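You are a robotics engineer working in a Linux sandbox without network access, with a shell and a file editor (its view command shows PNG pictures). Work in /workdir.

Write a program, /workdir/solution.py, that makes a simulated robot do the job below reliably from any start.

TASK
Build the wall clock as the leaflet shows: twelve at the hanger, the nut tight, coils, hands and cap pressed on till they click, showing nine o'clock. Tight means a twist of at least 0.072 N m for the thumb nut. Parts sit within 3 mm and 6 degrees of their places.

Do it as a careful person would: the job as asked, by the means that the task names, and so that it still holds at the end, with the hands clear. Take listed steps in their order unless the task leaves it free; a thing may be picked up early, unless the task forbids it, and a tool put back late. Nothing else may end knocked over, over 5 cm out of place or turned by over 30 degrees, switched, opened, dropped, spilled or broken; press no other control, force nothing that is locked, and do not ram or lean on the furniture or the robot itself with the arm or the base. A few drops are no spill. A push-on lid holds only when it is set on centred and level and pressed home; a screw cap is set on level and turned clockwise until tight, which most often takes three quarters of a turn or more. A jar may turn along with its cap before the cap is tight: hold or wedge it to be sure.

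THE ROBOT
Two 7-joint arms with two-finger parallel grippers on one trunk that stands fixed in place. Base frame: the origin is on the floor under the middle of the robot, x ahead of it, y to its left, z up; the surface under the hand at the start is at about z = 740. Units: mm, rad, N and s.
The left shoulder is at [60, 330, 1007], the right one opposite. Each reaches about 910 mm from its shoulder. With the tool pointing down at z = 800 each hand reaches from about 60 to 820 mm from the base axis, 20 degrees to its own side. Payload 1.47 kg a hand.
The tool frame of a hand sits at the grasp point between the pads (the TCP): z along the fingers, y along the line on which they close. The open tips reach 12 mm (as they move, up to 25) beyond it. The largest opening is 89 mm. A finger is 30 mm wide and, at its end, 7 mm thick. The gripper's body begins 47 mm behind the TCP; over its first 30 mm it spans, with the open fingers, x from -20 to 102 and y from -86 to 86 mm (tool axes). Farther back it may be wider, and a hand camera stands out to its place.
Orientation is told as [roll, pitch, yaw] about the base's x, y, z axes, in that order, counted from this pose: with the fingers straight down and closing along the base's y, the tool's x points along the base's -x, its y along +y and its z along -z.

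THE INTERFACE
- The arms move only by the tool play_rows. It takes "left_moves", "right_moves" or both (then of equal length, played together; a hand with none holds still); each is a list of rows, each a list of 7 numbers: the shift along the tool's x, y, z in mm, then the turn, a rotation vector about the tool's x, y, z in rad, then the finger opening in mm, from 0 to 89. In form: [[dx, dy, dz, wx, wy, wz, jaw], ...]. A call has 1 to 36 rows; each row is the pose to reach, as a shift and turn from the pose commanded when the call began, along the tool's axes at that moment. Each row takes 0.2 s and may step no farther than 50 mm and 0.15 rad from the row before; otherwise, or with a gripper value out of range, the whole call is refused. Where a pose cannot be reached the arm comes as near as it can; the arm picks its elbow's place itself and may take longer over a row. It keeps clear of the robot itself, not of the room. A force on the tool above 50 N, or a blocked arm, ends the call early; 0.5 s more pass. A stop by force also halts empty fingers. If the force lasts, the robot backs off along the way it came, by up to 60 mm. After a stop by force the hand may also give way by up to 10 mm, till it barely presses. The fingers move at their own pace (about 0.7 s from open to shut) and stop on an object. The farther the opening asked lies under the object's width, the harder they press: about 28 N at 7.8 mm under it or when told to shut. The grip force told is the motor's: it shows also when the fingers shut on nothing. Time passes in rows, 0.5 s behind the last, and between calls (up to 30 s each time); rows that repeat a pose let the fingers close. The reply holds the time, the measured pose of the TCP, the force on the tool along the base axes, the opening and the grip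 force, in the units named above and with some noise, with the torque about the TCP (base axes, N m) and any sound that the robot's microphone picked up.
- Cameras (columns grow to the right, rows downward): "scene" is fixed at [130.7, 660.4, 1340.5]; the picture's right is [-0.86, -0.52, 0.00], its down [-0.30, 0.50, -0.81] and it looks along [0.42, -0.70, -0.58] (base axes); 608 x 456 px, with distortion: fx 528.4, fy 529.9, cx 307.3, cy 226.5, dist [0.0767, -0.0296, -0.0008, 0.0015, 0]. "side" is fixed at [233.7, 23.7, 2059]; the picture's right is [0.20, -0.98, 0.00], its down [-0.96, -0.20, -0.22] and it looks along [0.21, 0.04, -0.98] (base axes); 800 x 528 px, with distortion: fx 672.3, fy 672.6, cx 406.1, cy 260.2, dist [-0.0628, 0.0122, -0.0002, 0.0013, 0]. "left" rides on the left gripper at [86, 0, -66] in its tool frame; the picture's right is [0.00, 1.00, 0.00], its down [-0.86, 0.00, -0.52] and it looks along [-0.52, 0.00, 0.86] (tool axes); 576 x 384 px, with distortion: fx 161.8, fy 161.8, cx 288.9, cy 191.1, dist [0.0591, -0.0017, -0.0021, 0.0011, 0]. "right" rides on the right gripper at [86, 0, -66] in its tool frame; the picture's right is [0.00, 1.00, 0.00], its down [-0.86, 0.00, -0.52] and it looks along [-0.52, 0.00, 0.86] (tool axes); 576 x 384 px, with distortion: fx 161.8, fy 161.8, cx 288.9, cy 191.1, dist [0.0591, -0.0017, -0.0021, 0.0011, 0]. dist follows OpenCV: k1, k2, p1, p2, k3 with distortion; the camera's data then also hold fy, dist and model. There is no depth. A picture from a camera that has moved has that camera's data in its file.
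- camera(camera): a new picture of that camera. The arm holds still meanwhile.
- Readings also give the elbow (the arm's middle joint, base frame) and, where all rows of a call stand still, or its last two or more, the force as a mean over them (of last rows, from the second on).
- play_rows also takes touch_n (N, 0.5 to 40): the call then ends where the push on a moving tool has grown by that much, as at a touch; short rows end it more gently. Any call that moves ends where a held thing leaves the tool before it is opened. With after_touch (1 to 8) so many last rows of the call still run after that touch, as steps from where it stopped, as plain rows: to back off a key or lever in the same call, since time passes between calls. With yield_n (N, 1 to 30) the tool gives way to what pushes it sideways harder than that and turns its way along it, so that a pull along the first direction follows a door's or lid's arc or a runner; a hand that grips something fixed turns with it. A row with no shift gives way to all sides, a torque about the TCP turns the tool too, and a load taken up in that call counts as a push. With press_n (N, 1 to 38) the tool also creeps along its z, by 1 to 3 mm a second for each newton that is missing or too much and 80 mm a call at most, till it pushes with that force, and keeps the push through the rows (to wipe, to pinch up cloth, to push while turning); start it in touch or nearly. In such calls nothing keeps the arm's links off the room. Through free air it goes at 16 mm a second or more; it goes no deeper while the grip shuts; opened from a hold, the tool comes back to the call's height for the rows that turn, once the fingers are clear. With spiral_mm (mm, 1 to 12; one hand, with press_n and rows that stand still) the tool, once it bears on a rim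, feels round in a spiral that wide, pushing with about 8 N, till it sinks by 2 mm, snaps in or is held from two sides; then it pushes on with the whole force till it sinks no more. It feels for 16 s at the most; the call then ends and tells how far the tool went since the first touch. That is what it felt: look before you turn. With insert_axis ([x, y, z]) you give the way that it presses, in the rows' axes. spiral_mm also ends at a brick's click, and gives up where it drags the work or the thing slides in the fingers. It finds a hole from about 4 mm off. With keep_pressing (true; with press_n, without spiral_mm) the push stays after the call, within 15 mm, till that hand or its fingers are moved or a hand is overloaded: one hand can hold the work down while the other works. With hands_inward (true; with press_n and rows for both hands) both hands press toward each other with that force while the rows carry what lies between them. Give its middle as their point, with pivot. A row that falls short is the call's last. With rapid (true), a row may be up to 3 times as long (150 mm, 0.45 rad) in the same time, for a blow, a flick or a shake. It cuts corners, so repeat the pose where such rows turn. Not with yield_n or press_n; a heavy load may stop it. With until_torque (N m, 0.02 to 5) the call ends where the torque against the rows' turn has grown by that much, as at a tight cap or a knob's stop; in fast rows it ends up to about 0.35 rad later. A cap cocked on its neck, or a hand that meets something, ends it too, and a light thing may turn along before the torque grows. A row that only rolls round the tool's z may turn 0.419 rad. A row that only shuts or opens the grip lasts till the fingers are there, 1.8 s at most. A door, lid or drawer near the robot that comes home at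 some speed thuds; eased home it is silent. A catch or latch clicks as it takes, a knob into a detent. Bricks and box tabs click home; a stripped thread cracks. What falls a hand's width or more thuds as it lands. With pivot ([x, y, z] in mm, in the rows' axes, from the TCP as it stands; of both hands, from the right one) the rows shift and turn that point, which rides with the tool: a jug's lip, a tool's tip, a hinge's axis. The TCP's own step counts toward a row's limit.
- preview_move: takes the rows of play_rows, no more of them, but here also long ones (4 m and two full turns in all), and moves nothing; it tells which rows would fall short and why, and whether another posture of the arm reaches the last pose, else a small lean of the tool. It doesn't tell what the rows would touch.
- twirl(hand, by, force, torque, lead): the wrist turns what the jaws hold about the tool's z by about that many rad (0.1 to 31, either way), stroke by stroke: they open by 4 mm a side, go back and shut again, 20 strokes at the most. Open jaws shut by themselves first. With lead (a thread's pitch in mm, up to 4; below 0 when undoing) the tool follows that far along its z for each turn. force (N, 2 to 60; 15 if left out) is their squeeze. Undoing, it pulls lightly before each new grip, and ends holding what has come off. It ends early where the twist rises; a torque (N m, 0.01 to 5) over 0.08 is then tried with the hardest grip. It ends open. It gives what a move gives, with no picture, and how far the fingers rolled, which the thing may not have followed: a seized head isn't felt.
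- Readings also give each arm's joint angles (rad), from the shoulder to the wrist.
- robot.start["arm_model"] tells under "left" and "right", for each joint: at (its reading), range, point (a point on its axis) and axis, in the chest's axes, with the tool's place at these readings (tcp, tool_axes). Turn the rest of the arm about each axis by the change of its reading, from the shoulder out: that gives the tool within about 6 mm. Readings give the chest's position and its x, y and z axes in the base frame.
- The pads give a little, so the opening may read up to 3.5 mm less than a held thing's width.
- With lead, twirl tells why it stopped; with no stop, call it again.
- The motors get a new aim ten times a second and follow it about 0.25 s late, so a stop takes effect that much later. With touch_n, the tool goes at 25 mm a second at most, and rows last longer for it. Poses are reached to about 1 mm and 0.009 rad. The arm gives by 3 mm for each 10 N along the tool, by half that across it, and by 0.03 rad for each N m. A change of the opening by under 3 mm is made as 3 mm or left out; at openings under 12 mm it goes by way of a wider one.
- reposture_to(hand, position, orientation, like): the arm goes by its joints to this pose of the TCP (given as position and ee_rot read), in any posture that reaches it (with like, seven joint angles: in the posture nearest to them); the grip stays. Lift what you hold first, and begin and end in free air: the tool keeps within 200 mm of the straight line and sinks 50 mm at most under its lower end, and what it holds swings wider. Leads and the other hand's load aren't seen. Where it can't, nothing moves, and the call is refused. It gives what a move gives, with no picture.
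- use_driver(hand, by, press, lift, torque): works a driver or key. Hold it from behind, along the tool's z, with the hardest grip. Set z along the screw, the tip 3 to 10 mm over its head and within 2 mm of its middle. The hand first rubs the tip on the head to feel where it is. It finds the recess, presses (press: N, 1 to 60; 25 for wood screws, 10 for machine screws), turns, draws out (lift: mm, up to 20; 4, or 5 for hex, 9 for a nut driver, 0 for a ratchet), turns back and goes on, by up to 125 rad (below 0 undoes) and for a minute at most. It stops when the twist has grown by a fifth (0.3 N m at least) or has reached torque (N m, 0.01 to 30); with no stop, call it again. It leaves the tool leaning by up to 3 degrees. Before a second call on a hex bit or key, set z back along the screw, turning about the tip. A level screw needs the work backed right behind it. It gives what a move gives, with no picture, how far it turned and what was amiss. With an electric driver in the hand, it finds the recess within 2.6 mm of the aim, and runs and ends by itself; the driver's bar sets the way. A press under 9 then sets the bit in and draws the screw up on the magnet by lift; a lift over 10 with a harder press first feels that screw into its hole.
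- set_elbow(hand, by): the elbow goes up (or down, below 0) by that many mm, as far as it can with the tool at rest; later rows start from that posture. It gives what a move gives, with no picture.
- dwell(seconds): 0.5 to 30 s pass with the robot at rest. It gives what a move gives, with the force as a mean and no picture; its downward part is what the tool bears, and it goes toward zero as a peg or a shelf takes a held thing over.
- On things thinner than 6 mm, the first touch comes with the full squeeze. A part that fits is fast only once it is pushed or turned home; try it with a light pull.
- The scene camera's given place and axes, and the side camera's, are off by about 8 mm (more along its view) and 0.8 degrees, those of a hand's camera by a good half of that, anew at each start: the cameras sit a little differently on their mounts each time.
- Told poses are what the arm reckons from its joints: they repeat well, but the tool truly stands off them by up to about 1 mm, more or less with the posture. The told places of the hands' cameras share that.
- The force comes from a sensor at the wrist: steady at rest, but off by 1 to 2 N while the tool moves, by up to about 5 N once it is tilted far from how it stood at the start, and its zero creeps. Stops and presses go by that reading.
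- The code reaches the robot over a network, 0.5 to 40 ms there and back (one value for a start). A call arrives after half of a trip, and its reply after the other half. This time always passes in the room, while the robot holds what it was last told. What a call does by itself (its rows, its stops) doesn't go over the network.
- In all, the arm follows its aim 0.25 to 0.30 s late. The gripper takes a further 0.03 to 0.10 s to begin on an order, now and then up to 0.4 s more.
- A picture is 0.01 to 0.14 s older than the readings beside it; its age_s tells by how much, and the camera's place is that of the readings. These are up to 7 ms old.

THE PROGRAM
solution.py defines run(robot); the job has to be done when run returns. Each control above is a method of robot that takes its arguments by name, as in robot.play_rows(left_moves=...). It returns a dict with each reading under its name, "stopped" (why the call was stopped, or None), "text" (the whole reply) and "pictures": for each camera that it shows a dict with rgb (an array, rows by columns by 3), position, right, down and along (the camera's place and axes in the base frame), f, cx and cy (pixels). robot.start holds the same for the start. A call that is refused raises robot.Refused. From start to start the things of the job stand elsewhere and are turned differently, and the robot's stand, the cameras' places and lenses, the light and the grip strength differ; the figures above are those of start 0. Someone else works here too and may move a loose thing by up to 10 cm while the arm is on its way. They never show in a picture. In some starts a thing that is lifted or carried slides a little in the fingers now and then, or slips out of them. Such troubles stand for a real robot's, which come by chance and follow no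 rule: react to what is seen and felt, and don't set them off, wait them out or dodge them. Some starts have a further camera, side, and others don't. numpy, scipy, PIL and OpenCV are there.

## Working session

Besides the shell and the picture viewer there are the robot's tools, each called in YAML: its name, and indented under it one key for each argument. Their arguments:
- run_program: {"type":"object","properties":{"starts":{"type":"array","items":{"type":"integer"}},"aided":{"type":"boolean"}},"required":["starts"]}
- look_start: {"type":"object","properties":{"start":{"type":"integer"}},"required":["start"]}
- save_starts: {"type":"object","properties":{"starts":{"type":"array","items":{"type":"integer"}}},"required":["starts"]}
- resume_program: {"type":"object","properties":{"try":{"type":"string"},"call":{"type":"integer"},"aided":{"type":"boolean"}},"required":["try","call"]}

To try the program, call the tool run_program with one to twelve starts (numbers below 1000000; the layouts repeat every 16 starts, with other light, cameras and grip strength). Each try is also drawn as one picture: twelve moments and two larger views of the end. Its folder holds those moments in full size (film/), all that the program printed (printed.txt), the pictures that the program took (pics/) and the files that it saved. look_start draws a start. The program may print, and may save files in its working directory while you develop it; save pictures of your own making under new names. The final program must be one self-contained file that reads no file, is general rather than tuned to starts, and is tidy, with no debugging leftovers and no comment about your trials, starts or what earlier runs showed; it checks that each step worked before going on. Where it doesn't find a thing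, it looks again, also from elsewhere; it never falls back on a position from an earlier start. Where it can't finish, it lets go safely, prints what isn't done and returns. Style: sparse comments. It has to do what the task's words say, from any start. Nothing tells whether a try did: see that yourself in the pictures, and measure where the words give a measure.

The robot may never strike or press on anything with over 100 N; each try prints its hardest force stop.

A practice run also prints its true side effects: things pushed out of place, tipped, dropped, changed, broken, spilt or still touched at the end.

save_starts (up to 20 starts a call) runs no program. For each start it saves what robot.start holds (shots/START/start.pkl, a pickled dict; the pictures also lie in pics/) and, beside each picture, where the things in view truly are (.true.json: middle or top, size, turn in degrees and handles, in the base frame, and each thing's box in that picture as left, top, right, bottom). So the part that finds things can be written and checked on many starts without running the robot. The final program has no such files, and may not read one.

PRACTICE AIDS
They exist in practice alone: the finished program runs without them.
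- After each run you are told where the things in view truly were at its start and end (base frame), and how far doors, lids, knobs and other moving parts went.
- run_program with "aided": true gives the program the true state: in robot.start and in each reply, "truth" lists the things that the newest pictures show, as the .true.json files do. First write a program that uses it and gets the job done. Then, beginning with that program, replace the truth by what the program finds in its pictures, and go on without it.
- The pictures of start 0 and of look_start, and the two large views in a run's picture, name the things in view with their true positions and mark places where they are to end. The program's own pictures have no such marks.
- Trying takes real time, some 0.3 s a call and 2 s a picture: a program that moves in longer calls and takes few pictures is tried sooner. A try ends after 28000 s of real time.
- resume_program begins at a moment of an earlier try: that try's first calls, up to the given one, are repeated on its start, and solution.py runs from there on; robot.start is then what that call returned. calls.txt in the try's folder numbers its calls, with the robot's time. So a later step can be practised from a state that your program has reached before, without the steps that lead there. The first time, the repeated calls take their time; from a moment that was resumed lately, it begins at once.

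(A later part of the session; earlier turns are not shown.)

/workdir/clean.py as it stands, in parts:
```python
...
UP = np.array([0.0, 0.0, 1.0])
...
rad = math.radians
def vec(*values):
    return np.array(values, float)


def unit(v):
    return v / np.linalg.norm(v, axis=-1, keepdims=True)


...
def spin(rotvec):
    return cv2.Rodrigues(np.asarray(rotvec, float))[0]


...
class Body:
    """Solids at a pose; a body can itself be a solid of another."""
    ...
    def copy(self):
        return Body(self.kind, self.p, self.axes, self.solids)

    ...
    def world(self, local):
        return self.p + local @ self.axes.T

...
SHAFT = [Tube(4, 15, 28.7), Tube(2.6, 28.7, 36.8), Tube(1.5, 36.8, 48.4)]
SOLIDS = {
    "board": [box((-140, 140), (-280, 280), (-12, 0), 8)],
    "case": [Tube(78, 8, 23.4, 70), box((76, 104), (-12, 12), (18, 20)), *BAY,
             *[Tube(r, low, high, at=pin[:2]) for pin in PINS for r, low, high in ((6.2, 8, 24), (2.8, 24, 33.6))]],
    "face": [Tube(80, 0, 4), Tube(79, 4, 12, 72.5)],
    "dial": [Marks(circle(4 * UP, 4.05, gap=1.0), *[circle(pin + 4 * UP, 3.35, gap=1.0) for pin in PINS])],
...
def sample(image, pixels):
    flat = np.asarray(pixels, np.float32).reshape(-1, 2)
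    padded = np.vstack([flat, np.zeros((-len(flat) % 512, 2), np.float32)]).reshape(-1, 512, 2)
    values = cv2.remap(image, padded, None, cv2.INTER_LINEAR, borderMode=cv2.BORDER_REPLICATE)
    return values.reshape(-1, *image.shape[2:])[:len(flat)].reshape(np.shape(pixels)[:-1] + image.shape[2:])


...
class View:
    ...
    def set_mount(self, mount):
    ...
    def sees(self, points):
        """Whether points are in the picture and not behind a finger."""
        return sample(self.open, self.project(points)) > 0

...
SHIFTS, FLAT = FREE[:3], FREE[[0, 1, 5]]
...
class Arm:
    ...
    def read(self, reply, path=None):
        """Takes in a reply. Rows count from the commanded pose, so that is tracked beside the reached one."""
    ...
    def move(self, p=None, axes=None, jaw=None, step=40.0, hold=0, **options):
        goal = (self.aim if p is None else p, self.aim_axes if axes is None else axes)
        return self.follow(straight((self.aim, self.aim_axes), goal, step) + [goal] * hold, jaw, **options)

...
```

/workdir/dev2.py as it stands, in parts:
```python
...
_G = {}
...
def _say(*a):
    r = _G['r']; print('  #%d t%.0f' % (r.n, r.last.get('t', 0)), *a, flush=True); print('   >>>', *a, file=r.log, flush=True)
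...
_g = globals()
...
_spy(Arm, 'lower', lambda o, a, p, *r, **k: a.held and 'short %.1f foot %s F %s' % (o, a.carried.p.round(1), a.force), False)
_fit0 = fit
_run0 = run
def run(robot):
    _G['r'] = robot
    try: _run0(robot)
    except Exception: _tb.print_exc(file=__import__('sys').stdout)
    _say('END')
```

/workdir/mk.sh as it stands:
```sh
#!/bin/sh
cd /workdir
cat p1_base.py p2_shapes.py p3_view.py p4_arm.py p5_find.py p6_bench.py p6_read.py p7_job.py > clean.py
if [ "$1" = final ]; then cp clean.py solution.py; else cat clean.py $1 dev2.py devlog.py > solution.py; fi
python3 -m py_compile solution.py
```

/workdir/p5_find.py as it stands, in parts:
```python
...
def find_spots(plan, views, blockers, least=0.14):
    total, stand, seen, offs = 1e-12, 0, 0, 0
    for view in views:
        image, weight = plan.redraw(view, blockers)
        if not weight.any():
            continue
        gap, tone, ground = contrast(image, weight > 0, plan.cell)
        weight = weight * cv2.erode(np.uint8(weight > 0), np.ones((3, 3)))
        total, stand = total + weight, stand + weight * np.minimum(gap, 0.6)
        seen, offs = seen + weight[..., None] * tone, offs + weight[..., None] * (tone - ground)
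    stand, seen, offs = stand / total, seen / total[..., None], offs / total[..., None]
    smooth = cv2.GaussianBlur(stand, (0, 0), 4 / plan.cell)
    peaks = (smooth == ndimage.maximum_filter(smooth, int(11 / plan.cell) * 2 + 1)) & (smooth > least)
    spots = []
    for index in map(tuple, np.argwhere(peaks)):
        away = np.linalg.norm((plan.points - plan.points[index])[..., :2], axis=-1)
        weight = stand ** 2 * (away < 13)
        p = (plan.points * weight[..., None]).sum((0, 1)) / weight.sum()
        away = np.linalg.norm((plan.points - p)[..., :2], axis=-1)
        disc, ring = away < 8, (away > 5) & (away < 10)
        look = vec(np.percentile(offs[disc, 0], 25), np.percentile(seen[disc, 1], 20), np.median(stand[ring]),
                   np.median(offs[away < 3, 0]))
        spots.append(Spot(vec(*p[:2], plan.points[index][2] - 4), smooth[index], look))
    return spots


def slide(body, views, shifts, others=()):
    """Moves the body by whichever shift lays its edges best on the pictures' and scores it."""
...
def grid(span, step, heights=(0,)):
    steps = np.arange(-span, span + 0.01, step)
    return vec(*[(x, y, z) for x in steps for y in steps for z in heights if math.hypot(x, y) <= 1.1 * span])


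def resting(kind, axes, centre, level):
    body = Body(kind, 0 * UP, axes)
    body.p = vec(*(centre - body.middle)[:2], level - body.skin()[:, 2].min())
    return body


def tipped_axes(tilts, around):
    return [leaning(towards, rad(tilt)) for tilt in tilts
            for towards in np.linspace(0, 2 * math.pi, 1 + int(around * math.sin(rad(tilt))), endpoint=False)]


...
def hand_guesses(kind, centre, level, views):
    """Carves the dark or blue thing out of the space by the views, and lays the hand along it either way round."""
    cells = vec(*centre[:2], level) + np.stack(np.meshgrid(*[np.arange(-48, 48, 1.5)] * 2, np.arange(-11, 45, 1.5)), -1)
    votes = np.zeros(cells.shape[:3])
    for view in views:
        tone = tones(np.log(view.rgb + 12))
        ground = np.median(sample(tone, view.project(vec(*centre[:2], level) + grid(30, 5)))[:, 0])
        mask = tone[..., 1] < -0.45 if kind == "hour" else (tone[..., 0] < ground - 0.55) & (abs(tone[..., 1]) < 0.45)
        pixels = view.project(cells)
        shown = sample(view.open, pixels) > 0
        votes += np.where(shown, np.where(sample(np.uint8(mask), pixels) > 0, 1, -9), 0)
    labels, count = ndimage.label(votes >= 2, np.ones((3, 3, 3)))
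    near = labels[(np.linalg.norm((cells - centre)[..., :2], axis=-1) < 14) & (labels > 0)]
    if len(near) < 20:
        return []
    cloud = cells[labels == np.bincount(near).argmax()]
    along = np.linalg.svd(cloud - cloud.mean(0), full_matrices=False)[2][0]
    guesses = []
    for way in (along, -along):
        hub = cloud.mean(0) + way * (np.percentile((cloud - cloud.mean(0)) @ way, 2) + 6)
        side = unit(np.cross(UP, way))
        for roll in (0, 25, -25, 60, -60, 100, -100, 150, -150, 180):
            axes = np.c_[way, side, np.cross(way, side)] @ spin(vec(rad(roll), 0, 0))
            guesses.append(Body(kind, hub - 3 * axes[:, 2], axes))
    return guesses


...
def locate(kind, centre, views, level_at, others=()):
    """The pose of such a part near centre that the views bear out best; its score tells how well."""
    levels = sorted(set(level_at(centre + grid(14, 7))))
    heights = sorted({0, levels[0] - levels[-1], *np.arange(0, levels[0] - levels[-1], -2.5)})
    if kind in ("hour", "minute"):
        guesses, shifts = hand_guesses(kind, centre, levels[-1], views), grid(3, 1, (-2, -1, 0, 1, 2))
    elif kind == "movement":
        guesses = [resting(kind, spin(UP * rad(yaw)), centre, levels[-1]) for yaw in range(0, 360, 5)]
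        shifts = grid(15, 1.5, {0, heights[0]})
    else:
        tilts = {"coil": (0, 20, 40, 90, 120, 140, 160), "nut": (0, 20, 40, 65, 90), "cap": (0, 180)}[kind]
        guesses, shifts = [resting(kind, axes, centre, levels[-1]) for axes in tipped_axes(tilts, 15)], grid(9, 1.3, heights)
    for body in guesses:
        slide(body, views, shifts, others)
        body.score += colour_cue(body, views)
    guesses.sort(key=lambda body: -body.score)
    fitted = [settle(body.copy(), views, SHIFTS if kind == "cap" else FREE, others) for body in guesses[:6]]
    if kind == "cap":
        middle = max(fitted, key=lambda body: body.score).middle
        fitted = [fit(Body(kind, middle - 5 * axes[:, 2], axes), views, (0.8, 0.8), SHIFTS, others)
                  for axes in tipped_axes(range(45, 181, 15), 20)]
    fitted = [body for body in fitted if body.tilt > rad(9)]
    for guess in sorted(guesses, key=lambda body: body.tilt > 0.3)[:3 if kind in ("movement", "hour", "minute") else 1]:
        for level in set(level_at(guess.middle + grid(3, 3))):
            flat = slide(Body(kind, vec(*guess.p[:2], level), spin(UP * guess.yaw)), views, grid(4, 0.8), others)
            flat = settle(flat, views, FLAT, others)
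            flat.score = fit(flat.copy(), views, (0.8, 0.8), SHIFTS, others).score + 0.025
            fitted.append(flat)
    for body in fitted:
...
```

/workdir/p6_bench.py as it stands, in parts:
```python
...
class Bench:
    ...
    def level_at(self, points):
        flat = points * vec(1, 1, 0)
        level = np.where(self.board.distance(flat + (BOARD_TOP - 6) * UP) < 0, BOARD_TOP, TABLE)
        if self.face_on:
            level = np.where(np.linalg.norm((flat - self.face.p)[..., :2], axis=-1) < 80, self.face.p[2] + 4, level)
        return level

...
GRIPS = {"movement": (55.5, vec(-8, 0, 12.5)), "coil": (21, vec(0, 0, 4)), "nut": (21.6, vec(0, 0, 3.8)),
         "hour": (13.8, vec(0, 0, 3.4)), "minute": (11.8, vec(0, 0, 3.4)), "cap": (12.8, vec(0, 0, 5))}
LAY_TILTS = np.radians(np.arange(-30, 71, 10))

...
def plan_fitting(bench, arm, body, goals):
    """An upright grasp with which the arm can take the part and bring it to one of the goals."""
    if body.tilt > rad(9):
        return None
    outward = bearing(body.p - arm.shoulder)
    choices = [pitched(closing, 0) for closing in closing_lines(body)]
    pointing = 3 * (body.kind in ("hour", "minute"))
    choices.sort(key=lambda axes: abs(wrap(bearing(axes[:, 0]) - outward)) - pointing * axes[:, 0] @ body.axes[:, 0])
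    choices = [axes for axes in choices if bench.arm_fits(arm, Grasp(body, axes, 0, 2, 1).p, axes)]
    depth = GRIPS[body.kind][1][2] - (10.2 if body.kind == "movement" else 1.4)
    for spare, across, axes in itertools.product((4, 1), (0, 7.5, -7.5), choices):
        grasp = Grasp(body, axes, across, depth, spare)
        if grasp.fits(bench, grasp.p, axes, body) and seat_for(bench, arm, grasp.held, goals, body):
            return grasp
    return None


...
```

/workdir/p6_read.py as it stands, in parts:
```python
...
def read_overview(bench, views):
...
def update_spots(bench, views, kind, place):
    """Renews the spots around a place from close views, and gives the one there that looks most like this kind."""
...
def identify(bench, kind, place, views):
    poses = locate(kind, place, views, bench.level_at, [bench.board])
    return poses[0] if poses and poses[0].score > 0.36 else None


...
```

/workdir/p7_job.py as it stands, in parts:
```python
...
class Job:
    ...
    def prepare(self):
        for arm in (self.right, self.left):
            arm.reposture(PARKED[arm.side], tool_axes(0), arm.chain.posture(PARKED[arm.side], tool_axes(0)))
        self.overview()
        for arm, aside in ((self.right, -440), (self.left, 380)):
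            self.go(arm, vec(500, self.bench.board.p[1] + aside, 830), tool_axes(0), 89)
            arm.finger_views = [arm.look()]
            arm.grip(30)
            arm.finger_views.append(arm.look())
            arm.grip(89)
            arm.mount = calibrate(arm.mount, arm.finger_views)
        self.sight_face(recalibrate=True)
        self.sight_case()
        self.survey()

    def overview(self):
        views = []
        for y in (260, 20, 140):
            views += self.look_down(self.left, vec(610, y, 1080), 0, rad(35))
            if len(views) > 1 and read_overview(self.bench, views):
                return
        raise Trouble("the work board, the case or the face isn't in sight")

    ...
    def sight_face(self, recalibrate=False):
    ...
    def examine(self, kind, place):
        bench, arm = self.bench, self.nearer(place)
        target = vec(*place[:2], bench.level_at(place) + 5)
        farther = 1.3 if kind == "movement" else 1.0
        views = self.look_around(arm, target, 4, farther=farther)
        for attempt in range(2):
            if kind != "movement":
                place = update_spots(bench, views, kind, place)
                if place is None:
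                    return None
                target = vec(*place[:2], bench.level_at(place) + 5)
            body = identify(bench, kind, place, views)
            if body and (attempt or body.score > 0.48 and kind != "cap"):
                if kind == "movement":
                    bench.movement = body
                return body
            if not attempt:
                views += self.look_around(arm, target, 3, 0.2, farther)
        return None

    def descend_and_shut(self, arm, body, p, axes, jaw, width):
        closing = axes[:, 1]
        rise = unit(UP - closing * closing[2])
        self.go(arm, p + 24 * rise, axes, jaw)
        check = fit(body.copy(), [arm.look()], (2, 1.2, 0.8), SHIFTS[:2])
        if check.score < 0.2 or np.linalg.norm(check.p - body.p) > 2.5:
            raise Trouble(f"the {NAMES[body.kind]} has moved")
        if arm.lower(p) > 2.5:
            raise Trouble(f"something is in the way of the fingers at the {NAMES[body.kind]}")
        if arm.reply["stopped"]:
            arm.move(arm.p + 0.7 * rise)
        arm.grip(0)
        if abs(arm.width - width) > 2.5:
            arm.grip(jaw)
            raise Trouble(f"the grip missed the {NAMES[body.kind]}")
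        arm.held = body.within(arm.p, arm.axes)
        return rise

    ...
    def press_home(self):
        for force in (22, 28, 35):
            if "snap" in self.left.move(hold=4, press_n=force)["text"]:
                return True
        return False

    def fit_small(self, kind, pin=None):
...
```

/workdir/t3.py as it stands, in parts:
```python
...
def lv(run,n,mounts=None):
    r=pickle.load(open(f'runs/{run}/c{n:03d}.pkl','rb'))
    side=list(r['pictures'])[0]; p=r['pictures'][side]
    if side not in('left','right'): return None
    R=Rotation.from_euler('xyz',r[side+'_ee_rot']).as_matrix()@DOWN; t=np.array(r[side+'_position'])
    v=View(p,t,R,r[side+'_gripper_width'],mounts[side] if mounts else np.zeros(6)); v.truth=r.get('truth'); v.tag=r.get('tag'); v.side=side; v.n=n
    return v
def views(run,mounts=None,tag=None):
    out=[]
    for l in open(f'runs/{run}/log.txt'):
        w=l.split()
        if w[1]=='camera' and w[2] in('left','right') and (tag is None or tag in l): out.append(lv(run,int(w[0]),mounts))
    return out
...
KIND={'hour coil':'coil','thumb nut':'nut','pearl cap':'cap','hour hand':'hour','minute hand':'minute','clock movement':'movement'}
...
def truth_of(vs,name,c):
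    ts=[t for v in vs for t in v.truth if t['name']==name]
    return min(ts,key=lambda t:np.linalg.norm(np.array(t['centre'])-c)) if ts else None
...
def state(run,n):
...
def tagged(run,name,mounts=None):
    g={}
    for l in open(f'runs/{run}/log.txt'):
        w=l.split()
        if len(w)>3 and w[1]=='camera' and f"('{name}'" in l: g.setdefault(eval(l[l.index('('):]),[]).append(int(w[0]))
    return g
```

View /workdir/v/a.png

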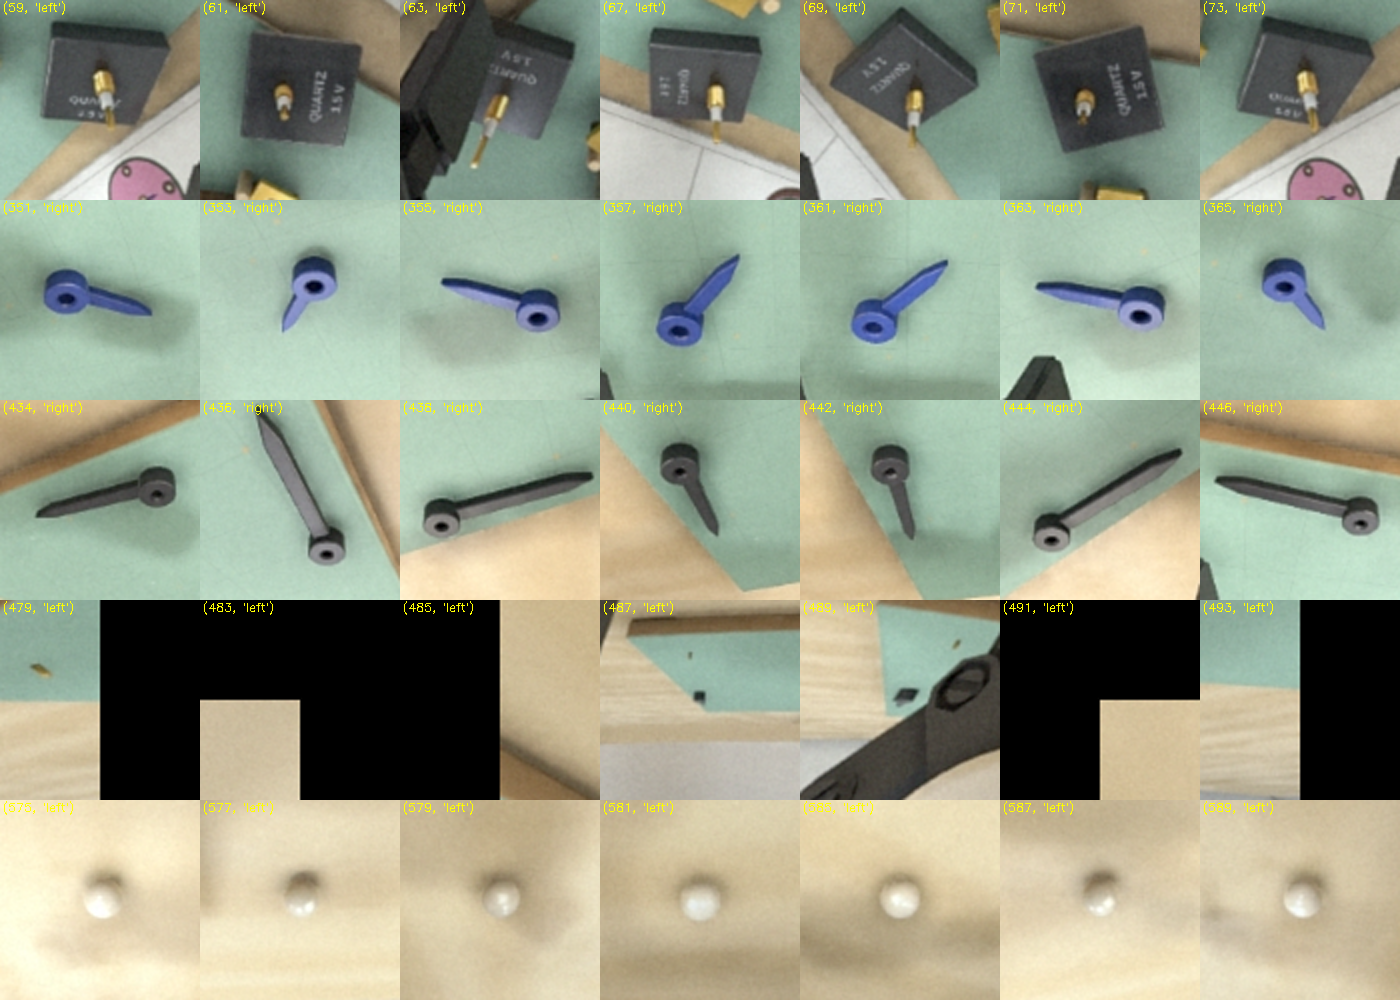

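```bash
cd /workdir && python3 - <<'E'
s=open('p5_find.py').read()
s=s.replace("""    votes = np.zeros(cells.shape[:3])
""","""    hits, misses = np.zeros((2, *cells.shape[:3]))
""")
s=s.replace("""        votes += np.where(shown, np.where(sample(np.uint8(mask), pixels) > 0, 1, -9), 0)
    labels, count = ndimage.label(votes >= 2, np.ones((3, 3, 3)))
    near = labels[(np.linalg.norm((cells - centre)[..., :2], axis=-1) < 14) & (labels > 0)]
    if len(near) < 20:
        return []
    cloud = cells[labels == np.bincount(near).argmax()]
    along = np.linalg.svd(cloud - cloud.mean(0), full_matrices=False)[2][0]
    guesses = []
    for way in (along, -along):
        hub = cloud.mean(0) + way * (np.percentile((cloud - cloud.mean(0)) @ way, 2) + 6)
        side = unit(np.cross(UP, way))
        for roll in (0, 25, -25, 60, -60, 100, -100, 150, -150, 180):
            axes = np.c_[way, side, np.cross(way, side)] @ spin(vec(rad(roll), 0, 0))
            guesses.append(Body(kind, hub - 3 * axes[:, 2], axes))
    return guesses
""","""        hit = sample(np.uint8(mask), pixels) > 0
        hits, misses = hits + (shown & hit), misses + (shown & ~hit)
    guesses = []
    for share in (9, 2.6):
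        labels, _ = ndimage.label((hits >= 2) & (hits > share * misses), np.ones((3, 3, 3)))
        near = labels[(np.linalg.norm((cells - centre)[..., :2], axis=-1) < 14) & (labels > 0)]
        if len(near) < 20:
            continue
        cloud = cells[labels == np.bincount(near).argmax()]
        along = np.linalg.svd(cloud - cloud.mean(0), full_matrices=False)[2][0]
        for way, roll in itertools.product((along, -along), (0, 25, -25, 60, -60, 100, -100, 150, -150, 180)):
            hub = cloud.mean(0) + way * (np.percentile((cloud - cloud.mean(0)) @ way, 2) + 6)
            side = unit(np.cross(UP, way))
            axes = np.c_[way, side, np.cross(way, side)] @ spin(vec(rad(roll), 0, 0))
            guesses.append(Body(kind, hub - 3 * axes[:, 2], axes))
    return guesses


def upright_guesses(kind, centre, level_at, views, others):
    \"\"\"Finds the hub or the shaft by itself, then turns the part about it.\"\"\"
    core = SHAFT if kind == "movement" else SOLIDS[kind][:1]
    cores = [slide(Body(kind, vec(*place[:2], level), solids=core), views, grid(9, 1.3), others)
             for place in centre + grid(28, 14) for level in set(level_at(place + grid(8, 8)))]
    p = fit(max(cores, key=lambda body: body.score), views, (1.5, 1), SHIFTS[:2], others).p
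    turned = [slide(Body(kind, p, spin(UP * rad(yaw))), views, grid(0, 1), others) for yaw in range(0, 360, 3)]
    return sorted(turned, key=lambda body: -body.score)[:2]
""")
s=s.replace("""        guesses, shifts = hand_guesses(kind, centre, levels[-1], views), grid(3, 1, (-2, -1, 0, 1, 2))
    elif kind == "movement":
        guesses = [resting(kind, spin(UP * rad(yaw)), centre, levels[-1]) for yaw in range(0, 360, 5)]
        shifts = grid(15, 1.5, {0, heights[0]})
""","""        guesses = hand_guesses(kind, centre, levels[-1], views) + upright_guesses(kind, centre, level_at, views, others)
        shifts = grid(3, 1, (-2, -1, 0, 1, 2))
    elif kind == "movement":
        guesses, shifts = upright_guesses(kind, centre, level_at, views, others), grid(2, 1)
""")
s=s.replace("tipped_axes(range(45, 181, 15), 20)","tipped_axes(range(60, 181, 15), 20)")
open('p5_find.py','w').write(s)

s=open('p6_bench.py').read()
s=s.replace("""    depth = GRIPS[body.kind][1][2] - (10.2 if body.kind == "movement" else 1.4)
""","""    depth = GRIPS[body.kind][1][2] - TIP_GAPS[body.kind]
""")
s=s.replace("LAY_TILTS =","""TIP_GAPS = {"movement": 10.2, "coil": 3.0, "nut": 1.8, "hour": 2.0, "minute": 2.4, "cap": 1.6}
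LAY_TILTS =""")
open('p6_bench.py','w').write(s)

s=open('p7_job.py').read()
s=s.replace("""        for force in (22, 28, 35):
            if "snap" in self.left.move(hold=4, press_n=force)["text"]:
                return True
        return False
""","""        \"\"\"Pushes till the part clicks, aiming a little toward the shoulder because the loaded arm stretches out.\"\"\"
        arm = self.left
        way = 0.38 * unit((arm.shoulder - arm.p) * vec(1, 1, 0)) - UP
        for force in (18, 25, 32):
            if "snap" in arm.move(arm.aim + (force / 3 + 5) * way, step=1.2, touch_n=force)["text"]:
                return True
        return False
""")
s=s.replace("""        self.overview()
        for arm, aside""","""        views = self.overview()
        for arm, aside""")
s=s.replace("""        self.sight_face(recalibrate=True)
""","""        for view in views:
            view.set_mount(self.left.mount)
        read_overview(self.bench, views)
        self.sight_face(recalibrate=True)
""")
s=s.replace("""read_overview(self.bench, views):
                return
""","""read_overview(self.bench, views):
                return views
""")
s=s.replace("if check.score < 0.2 or","if check.score < (0.1 if body.kind == \"cap\" else 0.2) or")
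s=s.replace("if body and (attempt or body.score > 0.48 and kind != \"cap\"):","if body and (attempt or body.score > 0.46 and kind != \"cap\"):")
open('p7_job.py','w').write(s)
s=open('p6_read.py').read()
s=s.replace("return poses[0] if poses and poses[0].score > 0.36 else None","return poses[0] if poses and poses[0].score > (0.26 if kind == \"cap\" else 0.4) else None")
open('p6_read.py','w').write(s)
s=open('dev2.py').read()
s=s.replace("_fit0 = fit\n","""_fit0 = fit
def fit(body, views, *a, **k):
    p0 = body.p.copy(); out = _fit0(body, views, *a, **k)
    if len(views) == 1: _say('  fit1', out.kind, 'shift', (out.p - p0).round(1), 'tool', (views[0].tool.T @ (out.p - p0)).round(1), 'sc %.2f' % out.score)
    return out
""")
s=s.replace("""    _G['r'] = robot
""","""    _G['r'] = robot
    import builtins, sys
    keep = open('out.txt', 'w')
    def tee(*a, file=None, flush=False):
        builtins.print(*a, file=file or keep, flush=True)
        if file is None and not str(a[0]).startswith('  #'): builtins.print('#%d' % robot.n, *a)
    _g['print'] = tee
""").replace("_tb.print_exc(file=__import__('sys').stdout)","print(_tb.format_exc())")
open('dev2.py','w').write(s)
E
cat > s14.py <<'E'
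exec(open('/workdir/t3.py').read())
want=sys.argv[1].split(',')
for run in sys.argv[2:]:
  run=os.path.basename(run.rstrip('/'))
  for key,ns in tagged(run,'examine').items():
    k=key[1]
    if k not in want: continue
    b,m=state(run,ns[-1]); vs=[lv(run,n,m) for n in ns]
    name=[n for n,v in KIND.items() if v==k][0]; t=truth_of(vs,name,vs[0].tcp)
    if t is None or not vs[0].sees(np.array(t['centre'])): continue
    for use in ([vs[:4]]+([vs] if len(vs)>4 and k=='cap' else [])):
        t0=time.time(); c=np.array(t['centre'],float)
        place=c+vec(-18,-5,0) if k=='movement' else update_spots(b,use,k,c)
        if place is None: print(run,ns[-1],k,'no spot'); continue
        r=locate(k,place,use,b.level_at,[b.board]); x=r[0]
        ctr=x.world({'coil':(0,0,8.2),'nut':(0,0,4),'cap':(0,0,5.7),'hour':(12.5,0,3.5),'minute':(20,0,3.5),'movement':(-8,0,24.3)}[k]*np.ones(3))
        alt=[y for y in r if y.axes[:,2]@x.axes[:,2]<0.8]
        print(run,ns[-1],len(use),k,'err',(ctr-c).round(1),'tilt',t['tilt'],round(57.3*x.tilt),'sc %.2f'%x.score,[(round(57.3*y.tilt),round(float(y.score),2)) for y in alt[:2]],'%.1f'%(time.time()-t0))
E
python3 s14.py movement,hour,minute,cap 015_start10; ./mk.sh
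```

```text
015_start10 73 4 movement err [0.5 0.4 0.3] tilt 0 0 sc 0.50 [] 1.0
015_start10 85 4 movement err [0.3 0.4 0.3] tilt 0 0 sc 0.51 [] 1.0
015_start10 106 4 movement err [-0.3  0.5  0.3] tilt 0 0 sc 0.50 [] 1.0
015_start10 365 4 hour err [-0.   0.2  0.5] tilt 0 0 sc 0.59 [(173, 0.41), (155, 0.28)] 1.3
015_start10 386 4 hour err [-0.3 -0.3  0.5] tilt 0 0 sc 0.58 [(173, 0.41)] 1.2
015_start10 407 4 hour err [-0.   0.7  0.5] tilt 0 0 sc 0.61 [(174, 0.43), (173, 0.43)] 1.3
015_start10 446 4 minute err [ 0.2 -0.4  0.5] tilt 0 0 sc 0.59 [(178, 0.47), (162, 0.34)] 1.3
015_start10 476 4 minute err [ 0.3 -0.2  0.5] tilt 0 0 sc 0.65 [(179, 0.52), (151, 0.25)] 1.3
015_start10 518 4 minute err [ 0.1 -0.3  0.5] tilt 0 0 sc 0.63 [(180, 0.49), (179, 0.46)] 1.2
015_start10 546 4 minute err [0.3 0.4 0.5] tilt 0 0 sc 0.58 [(175, 0.37), (166, 0.36)] 1.3
015_start10 589 4 cap err [ 0.7 -0.2 -0.3] tilt 0 0 sc 0.36 [(60, 0.33), (60, 0.33)] 1.1
015_start10 589 7 cap err [ 0.7 -0.3 -0.3] tilt 0 0 sc 0.38 [(60, 0.36), (60, 0.35)] 1.7
015_start10 605 4 cap err [ 0.8 -0.  -0.3] tilt 0 0 sc 0.39 [(60, 0.37), (60, 0.37)] 1.1
015_start10 605 7 cap err [ 0.7 -0.1 -0.3] tilt 0 0 sc 0.37 [(60, 0.36), (60, 0.36)] 1.6
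```

run_program:
  starts: [0,1,2,3,4,7]
  aided: true

```text
start 0: the program ran to its end; ended at 342 s after 169 calls; force stops 0; side effects: none; picture: runs/016_start0/film.png
truly, at the start (base frame, mm): clock movement middle [706.0, -112.0, 776.0], turned 91.0 degrees; pink clock face middle [593.0, 285.0, 768.0], turned -140.0 degrees; hour coil middle [438.0, 20.0, 748.0], turned -64.0 degrees; hour coil middle [426.0, -100.0, 747.0], turned -155.0 degrees; hour coil middle [543.0, -35.0, 760.0], turned -90.0 degrees; hour coil middle [543.0, -95.0, 760.0], turned -90.0 degrees; thumb nut middle [519.0, -138.0, 756.0], turned 101.0 degrees; hour hand middle [610.0, -72.0, 755.0], turned -98.0 degrees; minute hand middle [638.0, -193.0, 755.0], turned -141.0 degrees; pearl cap middle [361.0, -47.0, 746.0], turned -148.0 degrees; clock case middle [571.0, 90.0, 769.0], turned -90.0 degrees; green work board middle [593.0, 90.0, 757.0], turned -90.0 degrees
truly, at the end (base frame, mm): clock movement middle [735.0, 91.0, 761.0], turned 53.0 degrees; pink clock face middle [593.0, 285.0, 768.0], turned -140.0 degrees; hour coil middle [438.0, 20.0, 748.0], turned -64.0 degrees; hour coil middle [426.0, -100.0, 747.0], turned -155.0 degrees; hour coil middle [543.0, -35.0, 760.0], turned -90.0 degrees; hour coil middle [543.0, -95.0, 760.0], turned -90.0 degrees; thumb nut middle [519.0, -138.0, 756.0], turned 101.0 degrees; hour hand middle [610.0, -72.0, 755.0], turned -98.0 degrees; minute hand middle [638.0, -193.0, 755.0], turned -141.0 degrees; pearl cap middle [361.0, -47.0, 746.0], turned -148.0 degrees
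#105 again: the left arm stopped short: stopped in row 17 (left hand): the held thing left the tool; the commanded pose is now the measured one
#166 Stopped: no movement was found. Not done: movement, face, coil, coil, coil, coil, nut, hour, minute, cap

start 1: the program ran to its end; ended at 284 s after 136 calls; force stops 0; side effects: none; picture: runs/016_start1/film.png
truly, at the start (base frame, mm): clock movement middle [664.0, -41.0, 776.0], turned -80.0 degrees; pink clock face middle [593.0, 335.0, 768.0], turned -140.0 degrees; hour coil middle [431.0, 25.0, 748.0], turned 21.0 degrees; hour coil middle [407.0, -21.0, 748.0], turned -117.0 degrees; hour coil middle [535.0, 25.0, 760.0], turned -141.0 degrees; hour coil middle [543.0, -45.0, 760.0], turned -90.0 degrees; thumb nut middle [504.0, -164.0, 744.0], turned -23.0 degrees; hour hand middle [587.0, -19.0, 755.0], turned 127.0 degrees; minute hand middle [674.0, -149.0, 751.0], turned -51.0 degrees; pearl cap middle [455.0, -81.0, 758.0], turned 63.0 degrees; clock case middle [571.0, 140.0, 769.0], turned -90.0 degrees; green work board middle [593.0, 140.0, 757.0], turned -90.0 degrees
truly, at the end (base frame, mm): clock movement middle [375.0, 379.0, 764.0], turned -90.0 degrees; pink clock face middle [593.0, 335.0, 768.0], turned -140.0 degrees; hour coil middle [431.0, 25.0, 748.0], turned 21.0 degrees; hour coil middle [407.0, -21.0, 748.0], turned -117.0 degrees; hour coil middle [535.0, 25.0, 760.0], turned -141.0 degrees; hour coil middle [543.0, -45.0, 760.0], turned -90.0 degrees; thumb nut middle [504.0, -164.0, 744.0], turned -23.0 degrees; hour hand middle [587.0, -19.0, 755.0], turned 127.0 degrees; minute hand middle [674.0, -149.0, 751.0], turned -51.0 degrees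; pearl cap middle [455.0, -81.0, 758.0], turned 63.0 degrees; clock case middle [571.0, 140.0, 769.0], turned -90.0 degrees
#74 again: the left arm stopped short: stopped in row 1 (left hand): the held thing left the tool; the commanded pose is now the measured one
#133 Stopped: no movement was found. Not done: movement, face, coil, coil, coil, coil, nut, hour, minute, cap

start 2: the program ran to its end; ended at 1522 s after 602 calls; force stops 0; side effects: none; picture: runs/016_start2/film.png
truly, at the start (base frame, mm): clock movement middle [707.0, -38.0, 776.0], turned 69.0 degrees; pink clock face middle [593.0, 285.0, 768.0], turned -140.0 degrees; hour coil middle [488.0, -35.0, 760.0], turned -90.0 degrees; hour coil middle [458.0, -90.0, 760.0], turned 149.0 degrees; hour coil middle [543.0, -35.0, 760.0], turned -90.0 degrees; hour coil middle [543.0, -95.0, 760.0], turned -90.0 degrees; thumb nut middle [543.0, -155.0, 756.0], turned -90.0 degrees; hour hand middle [669.0, -134.0, 755.0], turned 19.0 degrees; minute hand middle [587.0, -193.0, 754.0], turned -15.0 degrees; pearl cap middle [441.0, -169.0, 746.0], turned 109.0 degrees; clock case middle [571.0, 90.0, 769.0], turned -90.0 degrees; green work board middle [593.0, 90.0, 757.0], turned -90.0 degrees
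truly, at the end (base frame, mm): clock movement middle [546.0, 91.0, 785.0], turned -90.0 degrees; pink clock face middle [555.0, 92.0, 782.0], turned -90.0 degrees; hour coil middle [555.0, 151.0, 788.0], turned 42.0 degrees; hour coil middle [615.0, 91.0, 788.0], turned -161.0 degrees; hour coil middle [554.0, 31.0, 788.0], turned -161.0 degrees; hour coil middle [495.0, 91.0, 788.0], turned 137.0 degrees; thumb nut middle [554.0, 91.0, 784.0], turned -82.0 degrees; hour hand middle [554.0, 104.0, 793.0], turned -90.0 degrees; minute hand middle [574.0, 91.0, 801.0], turned -90.0 degrees; pearl cap middle [441.0, -169.0, 746.0], turned 109.0 degrees
#398 again: the minute hand has slid in the fingers
#430 again: the minute hand has slid in the fingers
#456 again: the minute hand has slid in the fingers
#491 again: the right arm stopped short: None
#559 again: the fingers can't get at the cap
#573 again: the fingers can't get at the cap
#587 again: the fingers can't get at the cap
#601 again: the fingers can't get at the cap
#601 Stopped: it went wrong too often. Not done: cap

start 3: the program ran to its end; ended at 1351 s after 579 calls; force stops 0; side effects: none; picture: runs/016_start3/film.png
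truly, at the start (base frame, mm): clock movement middle [817.0, 176.0, 776.0], turned -86.0 degrees; pink clock face middle [693.0, 335.0, 768.0], turned -140.0 degrees; hour coil middle [525.0, 58.0, 748.0], turned 79.0 degrees; hour coil middle [532.0, -9.0, 747.0], turned -73.0 degrees; hour coil middle [632.0, 11.0, 760.0], turned -135.0 degrees; hour coil middle [643.0, -45.0, 760.0], turned -90.0 degrees; thumb nut middle [643.0, -105.0, 756.0], turned -90.0 degrees; hour hand middle [697.0, -7.0, 755.0], turned -92.0 degrees; minute hand middle [741.0, -123.0, 755.0], turned -68.0 degrees; pearl cap middle [427.0, -25.0, 746.0], turned 21.0 degrees; clock case middle [671.0, 140.0, 769.0], turned -90.0 degrees; green work board middle [693.0, 140.0, 757.0], turned -90.0 degrees
truly, at the end (base frame, mm): clock movement middle [796.0, 228.0, 776.0], turned 178.0 degrees; pink clock face middle [693.0, 335.0, 768.0], turned -140.0 degrees; hour coil middle [525.0, 58.0, 748.0], turned 79.0 degrees; hour coil middle [532.0, -9.0, 747.0], turned -73.0 degrees; hour coil middle [632.0, 11.0, 760.0], turned -135.0 degrees; hour coil middle [643.0, -45.0, 760.0], turned -90.0 degrees; thumb nut middle [643.0, -105.0, 756.0], turned -90.0 degrees; hour hand middle [697.0, -7.0, 755.0], turned -92.0 degrees; minute hand middle [741.0, -123.0, 755.0], turned -68.0 degrees; pearl cap middle [427.0, -25.0, 746.0], turned 21.0 degrees
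#172 again: the movement won't lie upright
#274 again: the movement won't lie upright
#376 again: the movement won't lie upright
#478 again: the movement won't lie upright
#577 again: the left arm stopped short: stopped in row 5 (left hand): the held thing left the tool; the commanded pose is now the measured one
#578 Stopped: it went wrong too often. Not done: movement, face, coil, coil, coil, coil, nut, hour, minute, cap

start 4: the program ran to its end; ended at 354 s after 165 calls; force stops 0; side effects: ck coil4 is still touched; picture: runs/016_start4/film.png
truly, at the start (base frame, mm): clock movement middle [714.0, -14.0, 776.0], turned -5.0 degrees; pink clock face middle [593.0, 335.0, 768.0], turned -140.0 degrees; hour coil middle [420.0, -5.0, 748.0], turned -25.0 degrees; hour coil middle [409.0, -71.0, 748.0], turned -153.0 degrees; hour coil middle [543.0, 15.0, 760.0], turned -90.0 degrees; hour coil middle [543.0, -45.0, 760.0], turned -90.0 degrees; thumb nut middle [543.0, -105.0, 756.0], turned -90.0 degrees; hour hand middle [610.0, -22.0, 755.0], turned -98.0 degrees; minute hand middle [665.0, -101.0, 755.0], turned -43.0 degrees; pearl cap middle [523.0, -155.0, 746.0], turned 96.0 degrees; clock case middle [571.0, 140.0, 769.0], turned -90.0 degrees; green work board middle [593.0, 140.0, 757.0], turned -90.0 degrees
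truly, at the end (base frame, mm): clock movement middle [544.0, 142.0, 784.0], turned -90.0 degrees; pink clock face middle [552.0, 142.0, 782.0], turned -90.0 degrees; hour coil middle [420.0, -5.0, 748.0], turned -25.0 degrees; hour coil middle [409.0, -71.0, 748.0], turned -153.0 degrees; hour coil middle [540.0, 17.0, 760.0], turned -90.0 degrees; hour coil middle [312.0, 381.0, 988.0], turned -22.0 degrees; thumb nut middle [540.0, -103.0, 756.0], turned -90.0 degrees; hour hand middle [607.0, -21.0, 755.0], turned -98.0 degrees; minute hand middle [662.0, -99.0, 755.0], turned -43.0 degrees; pearl cap middle [523.0, -155.0, 746.0], turned 96.0 degrees; clock case middle [566.0, 142.0, 769.0], turned -90.0 degrees
#162 again: the coil didn't click
#164 Stopped: the left arm stopped short: None. Not done: coil, coil, coil, coil, nut, hour, minute, cap

start 7: the program ran to its end; ended at 1293 s after 432 calls; force stops 0; side effects: none; picture: runs/016_start7/film.png
truly, at the start (base frame, mm): clock movement middle [765.0, 51.0, 776.0], turned 176.0 degrees; pink clock face middle [643.0, 335.0, 768.0], turned -140.0 degrees; hour coil middle [490.0, 94.0, 752.0], turned 118.0 degrees; hour coil middle [476.0, -33.0, 748.0], turned -98.0 degrees; hour coil middle [574.0, 31.0, 760.0], turned 173.0 degrees; hour coil middle [584.0, -11.0, 760.0], turned -67.0 degrees; thumb nut middle [584.0, -130.0, 756.0], turned 29.0 degrees; hour hand middle [632.0, -32.0, 755.0], turned -172.0 degrees; minute hand middle [642.0, -106.0, 755.0], turned -41.0 degrees; pearl cap middle [380.0, -70.0, 746.0], turned 10.0 degrees; clock case middle [621.0, 140.0, 769.0], turned -90.0 degrees; green work board middle [643.0, 140.0, 757.0], turned -90.0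 degrees
truly, at the end (base frame, mm): clock movement middle [597.0, 141.0, 784.0], turned -90.0 degrees; pink clock face middle [605.0, 140.0, 782.0], turned -90.0 degrees; hour coil middle [605.0, 200.0, 788.0], turned 18.0 degrees; hour coil middle [546.0, 140.0, 788.0], turned 100.0 degrees; hour coil middle [666.0, 141.0, 788.0], turned 124.0 degrees; hour coil middle [606.0, 80.0, 788.0], turned -79.0 degrees; thumb nut middle [606.0, 142.0, 784.0], turned -99.0 degrees; hour hand middle [632.0, -32.0, 755.0], turned -172.0 degrees; minute hand middle [642.0, -105.0, 755.0], turned -41.0 degrees; pearl cap middle [380.0, -70.0, 746.0], turned 10.0 degrees
#431 Stopped: the nut doesn't tighten. Not done: nut, hour, minute, cap
```

```bash
cd /workdir && cat > lg.sh <<'E'
#!/bin/sh
# lg.sh RUN lo hi : raw log between calls
awk -v lo=$2 -v hi=$3 '{if ($1 ~ /^[0-9]+$/) n=$1; if (n>=lo && n<=hi) print}' /workdir/runs/$1/log.txt | sed 's/; the commanded pose now lies on the row.s line, as far along as the tool got//; s/the force on the tool changed by as much as was asked/TOUCH/; s/play_rows //' | cut -c1-${4:-230}
E
chmod +x lg.sh; ./lg.sh 016_start0 92 108; echo; ./lg.sh 016_start1 64 76
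```

```text
92 camera right ('examine', 'movement', 86)
93 right=(18, [-39.15, 6.59, 17.22, 0.14, -0.18, 1.3, 89.0]) -> 179.8 [660.9, -50.7, 801.2] [-0.002, -0.206, 3.084] [-0.1, 0.3, 0.2] [-0.03, -0.01, 0.03] 88.9 0.1 []
94 camera right ('examine', 'movement', 86)
95 right=(22, [-0.46, -23.12, 0.1, 0.38, -0.0, 1.79, 89.0]) -> 184.8 [663.1, -28.6, 801.2] [0.002, -0.208, 1.253] [0.4, -0.1, 0.0] [0.02, 0.03, 0.02] 88.9 0.1 []
96 camera right ('examine', 'movement', 86)
   >>> locate (T0 0.47) (T0 0.47) movement p[667.  -31.6 752. ] yaw -62.7 tilt 0 sc 0.47 | err [ 0.3 -0.5  0.3] T0 dyaw 0.3 [1.0s]
   >>> examine movement at [663. -25. 760.] -> movement p[667.  -31.6 752. ] yaw -62.7 tilt 0 sc 0.47 | err [ 0.3 -0.5  0.3] T0 dyaw 0.3 [1.1s]
   >>> plan_fitting az -63 lean 0 x_up 0.00 pt [ 0.   0.  19.4] jaw 68 [0.0s]
97 right=(2, [-9.92, 0.02, -46.73, 0.0, 0.0, 0.0, 89.0]) -> 186.8 [661.8, -27.7, 849.0] [0.002, -0.206, 1.253] [0.1, -0.3, -0.2] [0.04, -0.01, 0.01] 88.9 0.0 []
98 reposture_to hand=right position=[662.43, -27.98, 899.0] orientation=[0.0, -0.21, 1.25] -> 188.5 [662.2, -28.1, 899.5] [-0.002, -0.21, 1.257] [0.1, -0.2, -0.2] [0.03, 0.0, 0.02] 88.9 0.0 []
99 right=(23, [370.24, 250.31, -181.61, -0.2, 0.14, -1.88, 89.0]) -> 193.7 [299.3, -329.5, 999.9] [0.002, 0.004, 3.138] [0.1, 0.3, 0.1] [-0.05, 0.01, -0.01] 88.9 0.0 []
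100 left=(24, [363.6, 404.23, 191.91, 0.0, 0.0, 1.09, 67.5]) -> 199.4 [663.7, -23.8, 807.4] [0.002, 0.002, 2.047] [-0.2, -0.3, 0.0] [0.05, -0.03, -0.01] 67.6 0.1 []
101 camera left ('descend_and_shut', 'movement', 96)
   >>>   fit1 movement shift [-0.   0.1  0. ] tool [-0.1 -0.  -0. ] sc 0.49
102 left=(11, [0.06, 0.09, 23.93, 0.0, 0.0, 0.0, 67.5]) touch_n=4.0 -> 202.3 [663.4, -24.4, 783.6] [0.002, 0.004, 2.047] [-0.1, -0.3, 0.3] [0.04, -0.01, 0.01] 67.6 0.0 []
103 left=(3, [0.0, 0.0, 0.0, 0.0, 0.0, 0.0, 0.0]) -> 203.8 [663.5, -24.4, 784.0] [0.0, 0.004, 2.047] [-0.1, -0.4, 0.5] [0.06, -0.02, 0.01] 56.4 28.3 []
   >>> descend_and_shut left width 56.4 [0.1s]
104 left=(3, [0.02, 0.01, -20.0, 0.0, 0.0, 0.0, 0.0]) -> 205.0 [663.1, -24.7, 802.9] [0.002, 0.002, 2.047] [-0.1, -0.2, -0.2] [0.03, -0.02, -0.01] 56.4 27.6 []
105 left=(21, [-147.77, 24.55, -25.46, 0.37, -0.33, 1.68, 0.0]) -> 208.9 [594.8, 87.9, 859.4] [-0.065, -0.414, 0.555] [-0.3, 0.4, 0.6] [-0.05, 0.03, -0.02] 0.0 20.4 ['stopped in row 17 (left hand): the held thing left the tool; th
106 left=(4, [-16.04, -2.22, -36.57, 0.0, 0.0, 0.0, 0.0]) -> 210.3 [594.3, 88.0, 899.5] [-0.065, -0.412, 0.556] [0.3, 0.0, 0.2] [0.01, 0.05, 0.0] 0.0 22.1 []
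107 left=(7, [1.19, 0.73, 2.43, -0.02, 0.42, 0.16, 89.0]) -> 213.4 [594.7, 88.4, 896.9] [-0.002, -0.002, 0.375] [0.0, -0.3, 0.4] [0.03, 0.0, 0.0] 88.9 0.1 []
108 camera left ('examine', 'movement', 106)

64 camera right ('examine', 'movement', 56)
   >>> locate (T0 0.47) (T0 0.47) movement p[671.8 -39.8 752. ] yaw 9.9 tilt 0 sc 0.47 | err [-0.  -0.2  0.3] T0 dyaw -0.1 [1.0s]
   >>> examine movement at [658. -43. 760.] -> movement p[671.8 -39.8 752. ] yaw 9.9 tilt 0 sc 0.47 | err [-0.  -0.2  0.3] T0 dyaw -0.1 [1.1s]
   >>> plan_fitting az 10 lean 0 x_up 0.00 pt [ 0.   0.  19.4] jaw 68 [0.0s]
65 right=(1, [-2.3, 0.0, -10.8, 0.0, 0.0, 0.0, 89.0]) -> 126.3 [656.1, -43.0, 848.8] [0.0, -0.209, -0.338] [0.0, -0.1, 0.4] [0.02, 0.02, -0.01] 88.7 0.1 []
66 reposture_to hand=right position=[656.46, -42.72, 899.0] orientation=[0.0, -0.21, -0.34] -> 127.9 [657.0, -42.5, 900.0] [0.002, -0.209, -0.338] [-0.1, -0.1, 0.2] [0.03, -0.01, -0.01] 88.7 0.0 []
67 right=(26, [199.26, -379.35, -150.47, 0.27, 0.05, 2.68, 89.0]) -> 133.7 [316.5, -325.2, 1004.3] [0.011, 0.005, -3.028] [-0.7, 0.1, -0.1] [0.0, -0.07, -0.02] 88.7 0.0 []
68 right=(3, [-17.58, 2.52, 4.66, 0.01, -0.0, 0.11, 89.0]) -> 134.9 [300.2, -329.6, 1000.0] [0.003, -0.002, -3.142] [-0.1, -0.1, 0.2] [0.04, -0.01, -0.01] 88.7 0.0 []
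69 left=(24, [363.77, 421.24, 192.45, 0.0, -0.0, -0.17, 67.5]) -> 140.7 [663.8, -40.7, 807.1] [-0.002, -0.002, -2.969] [-0.3, -0.1, -0.3] [0.02, -0.03, -0.01] 66.7 0.0 []
70 camera left ('descend_and_shut', 'movement', 64)
   >>>   fit1 movement shift [0.9 0.9 0. ] tool [ 1.  -0.7 -0. ] sc 0.52
71 left=(11, [0.02, 0.09, 23.88, 0.0, 0.0, 0.0, 67.5]) touch_n=4.0 -> 143.6 [663.6, -41.0, 783.8] [0.0, 0.0, -2.969] [0.0, 0.1, 0.1] [-0.01, -0.01, 0.0] 66.7 0.1 []
72 left=(3, [0.0, 0.0, 0.0, 0.0, 0.0, 0.0, 0.0]) -> 145.2 [663.8, -41.2, 783.8] [-0.002, 0.0, -2.969] [0.3, 0.2, 0.1] [-0.06, -0.01, 0.0] 56.1 27.3 []
   >>> descend_and_shut left width 56.1 [0.1s]
73 left=(3, [-0.01, -0.01, -20.0, 0.0, 0.0, 0.0, 0.0]) -> 146.4 [663.2, -40.7, 803.4] [-0.004, -0.002, -2.969] [-0.7, 0.3, -0.3] [-0.05, -0.1, -0.01] 56.1 0.3 []
74 left=(21, [-68.2, -181.47, -25.02, -0.4, -0.31, -1.79, 0.0]) -> 147.6 [664.2, -41.9, 812.6] [-0.002, 0.0, -2.969] [-0.5, 0.6, 0.9] [-0.05, -0.04, 0.0] 2.8 24.8 ['stopped in row 1 (left hand): the held thing left the tool; the c
75 left=(4, [-0.02, -0.04, -40.0, 0.0, 0.0, 0.0, 0.0]) -> 149.0 [663.8, -41.8, 852.5] [-0.002, 0.0, -2.969] [-0.3, 0.4, -0.3] [-0.06, -0.04, 0.0] 2.8 25.2 []
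76 left=(23, [-286.13, -477.71, -146.66, -0.0, 0.0, 0.17, 0.0]) -> 154.4 [299.8, 379.5, 999.6] [0.002, 0.002, -3.138] [0.1, 0.2, -0.2] [-0.04, 0.02, -0.01] 2.8 24.8 []
```

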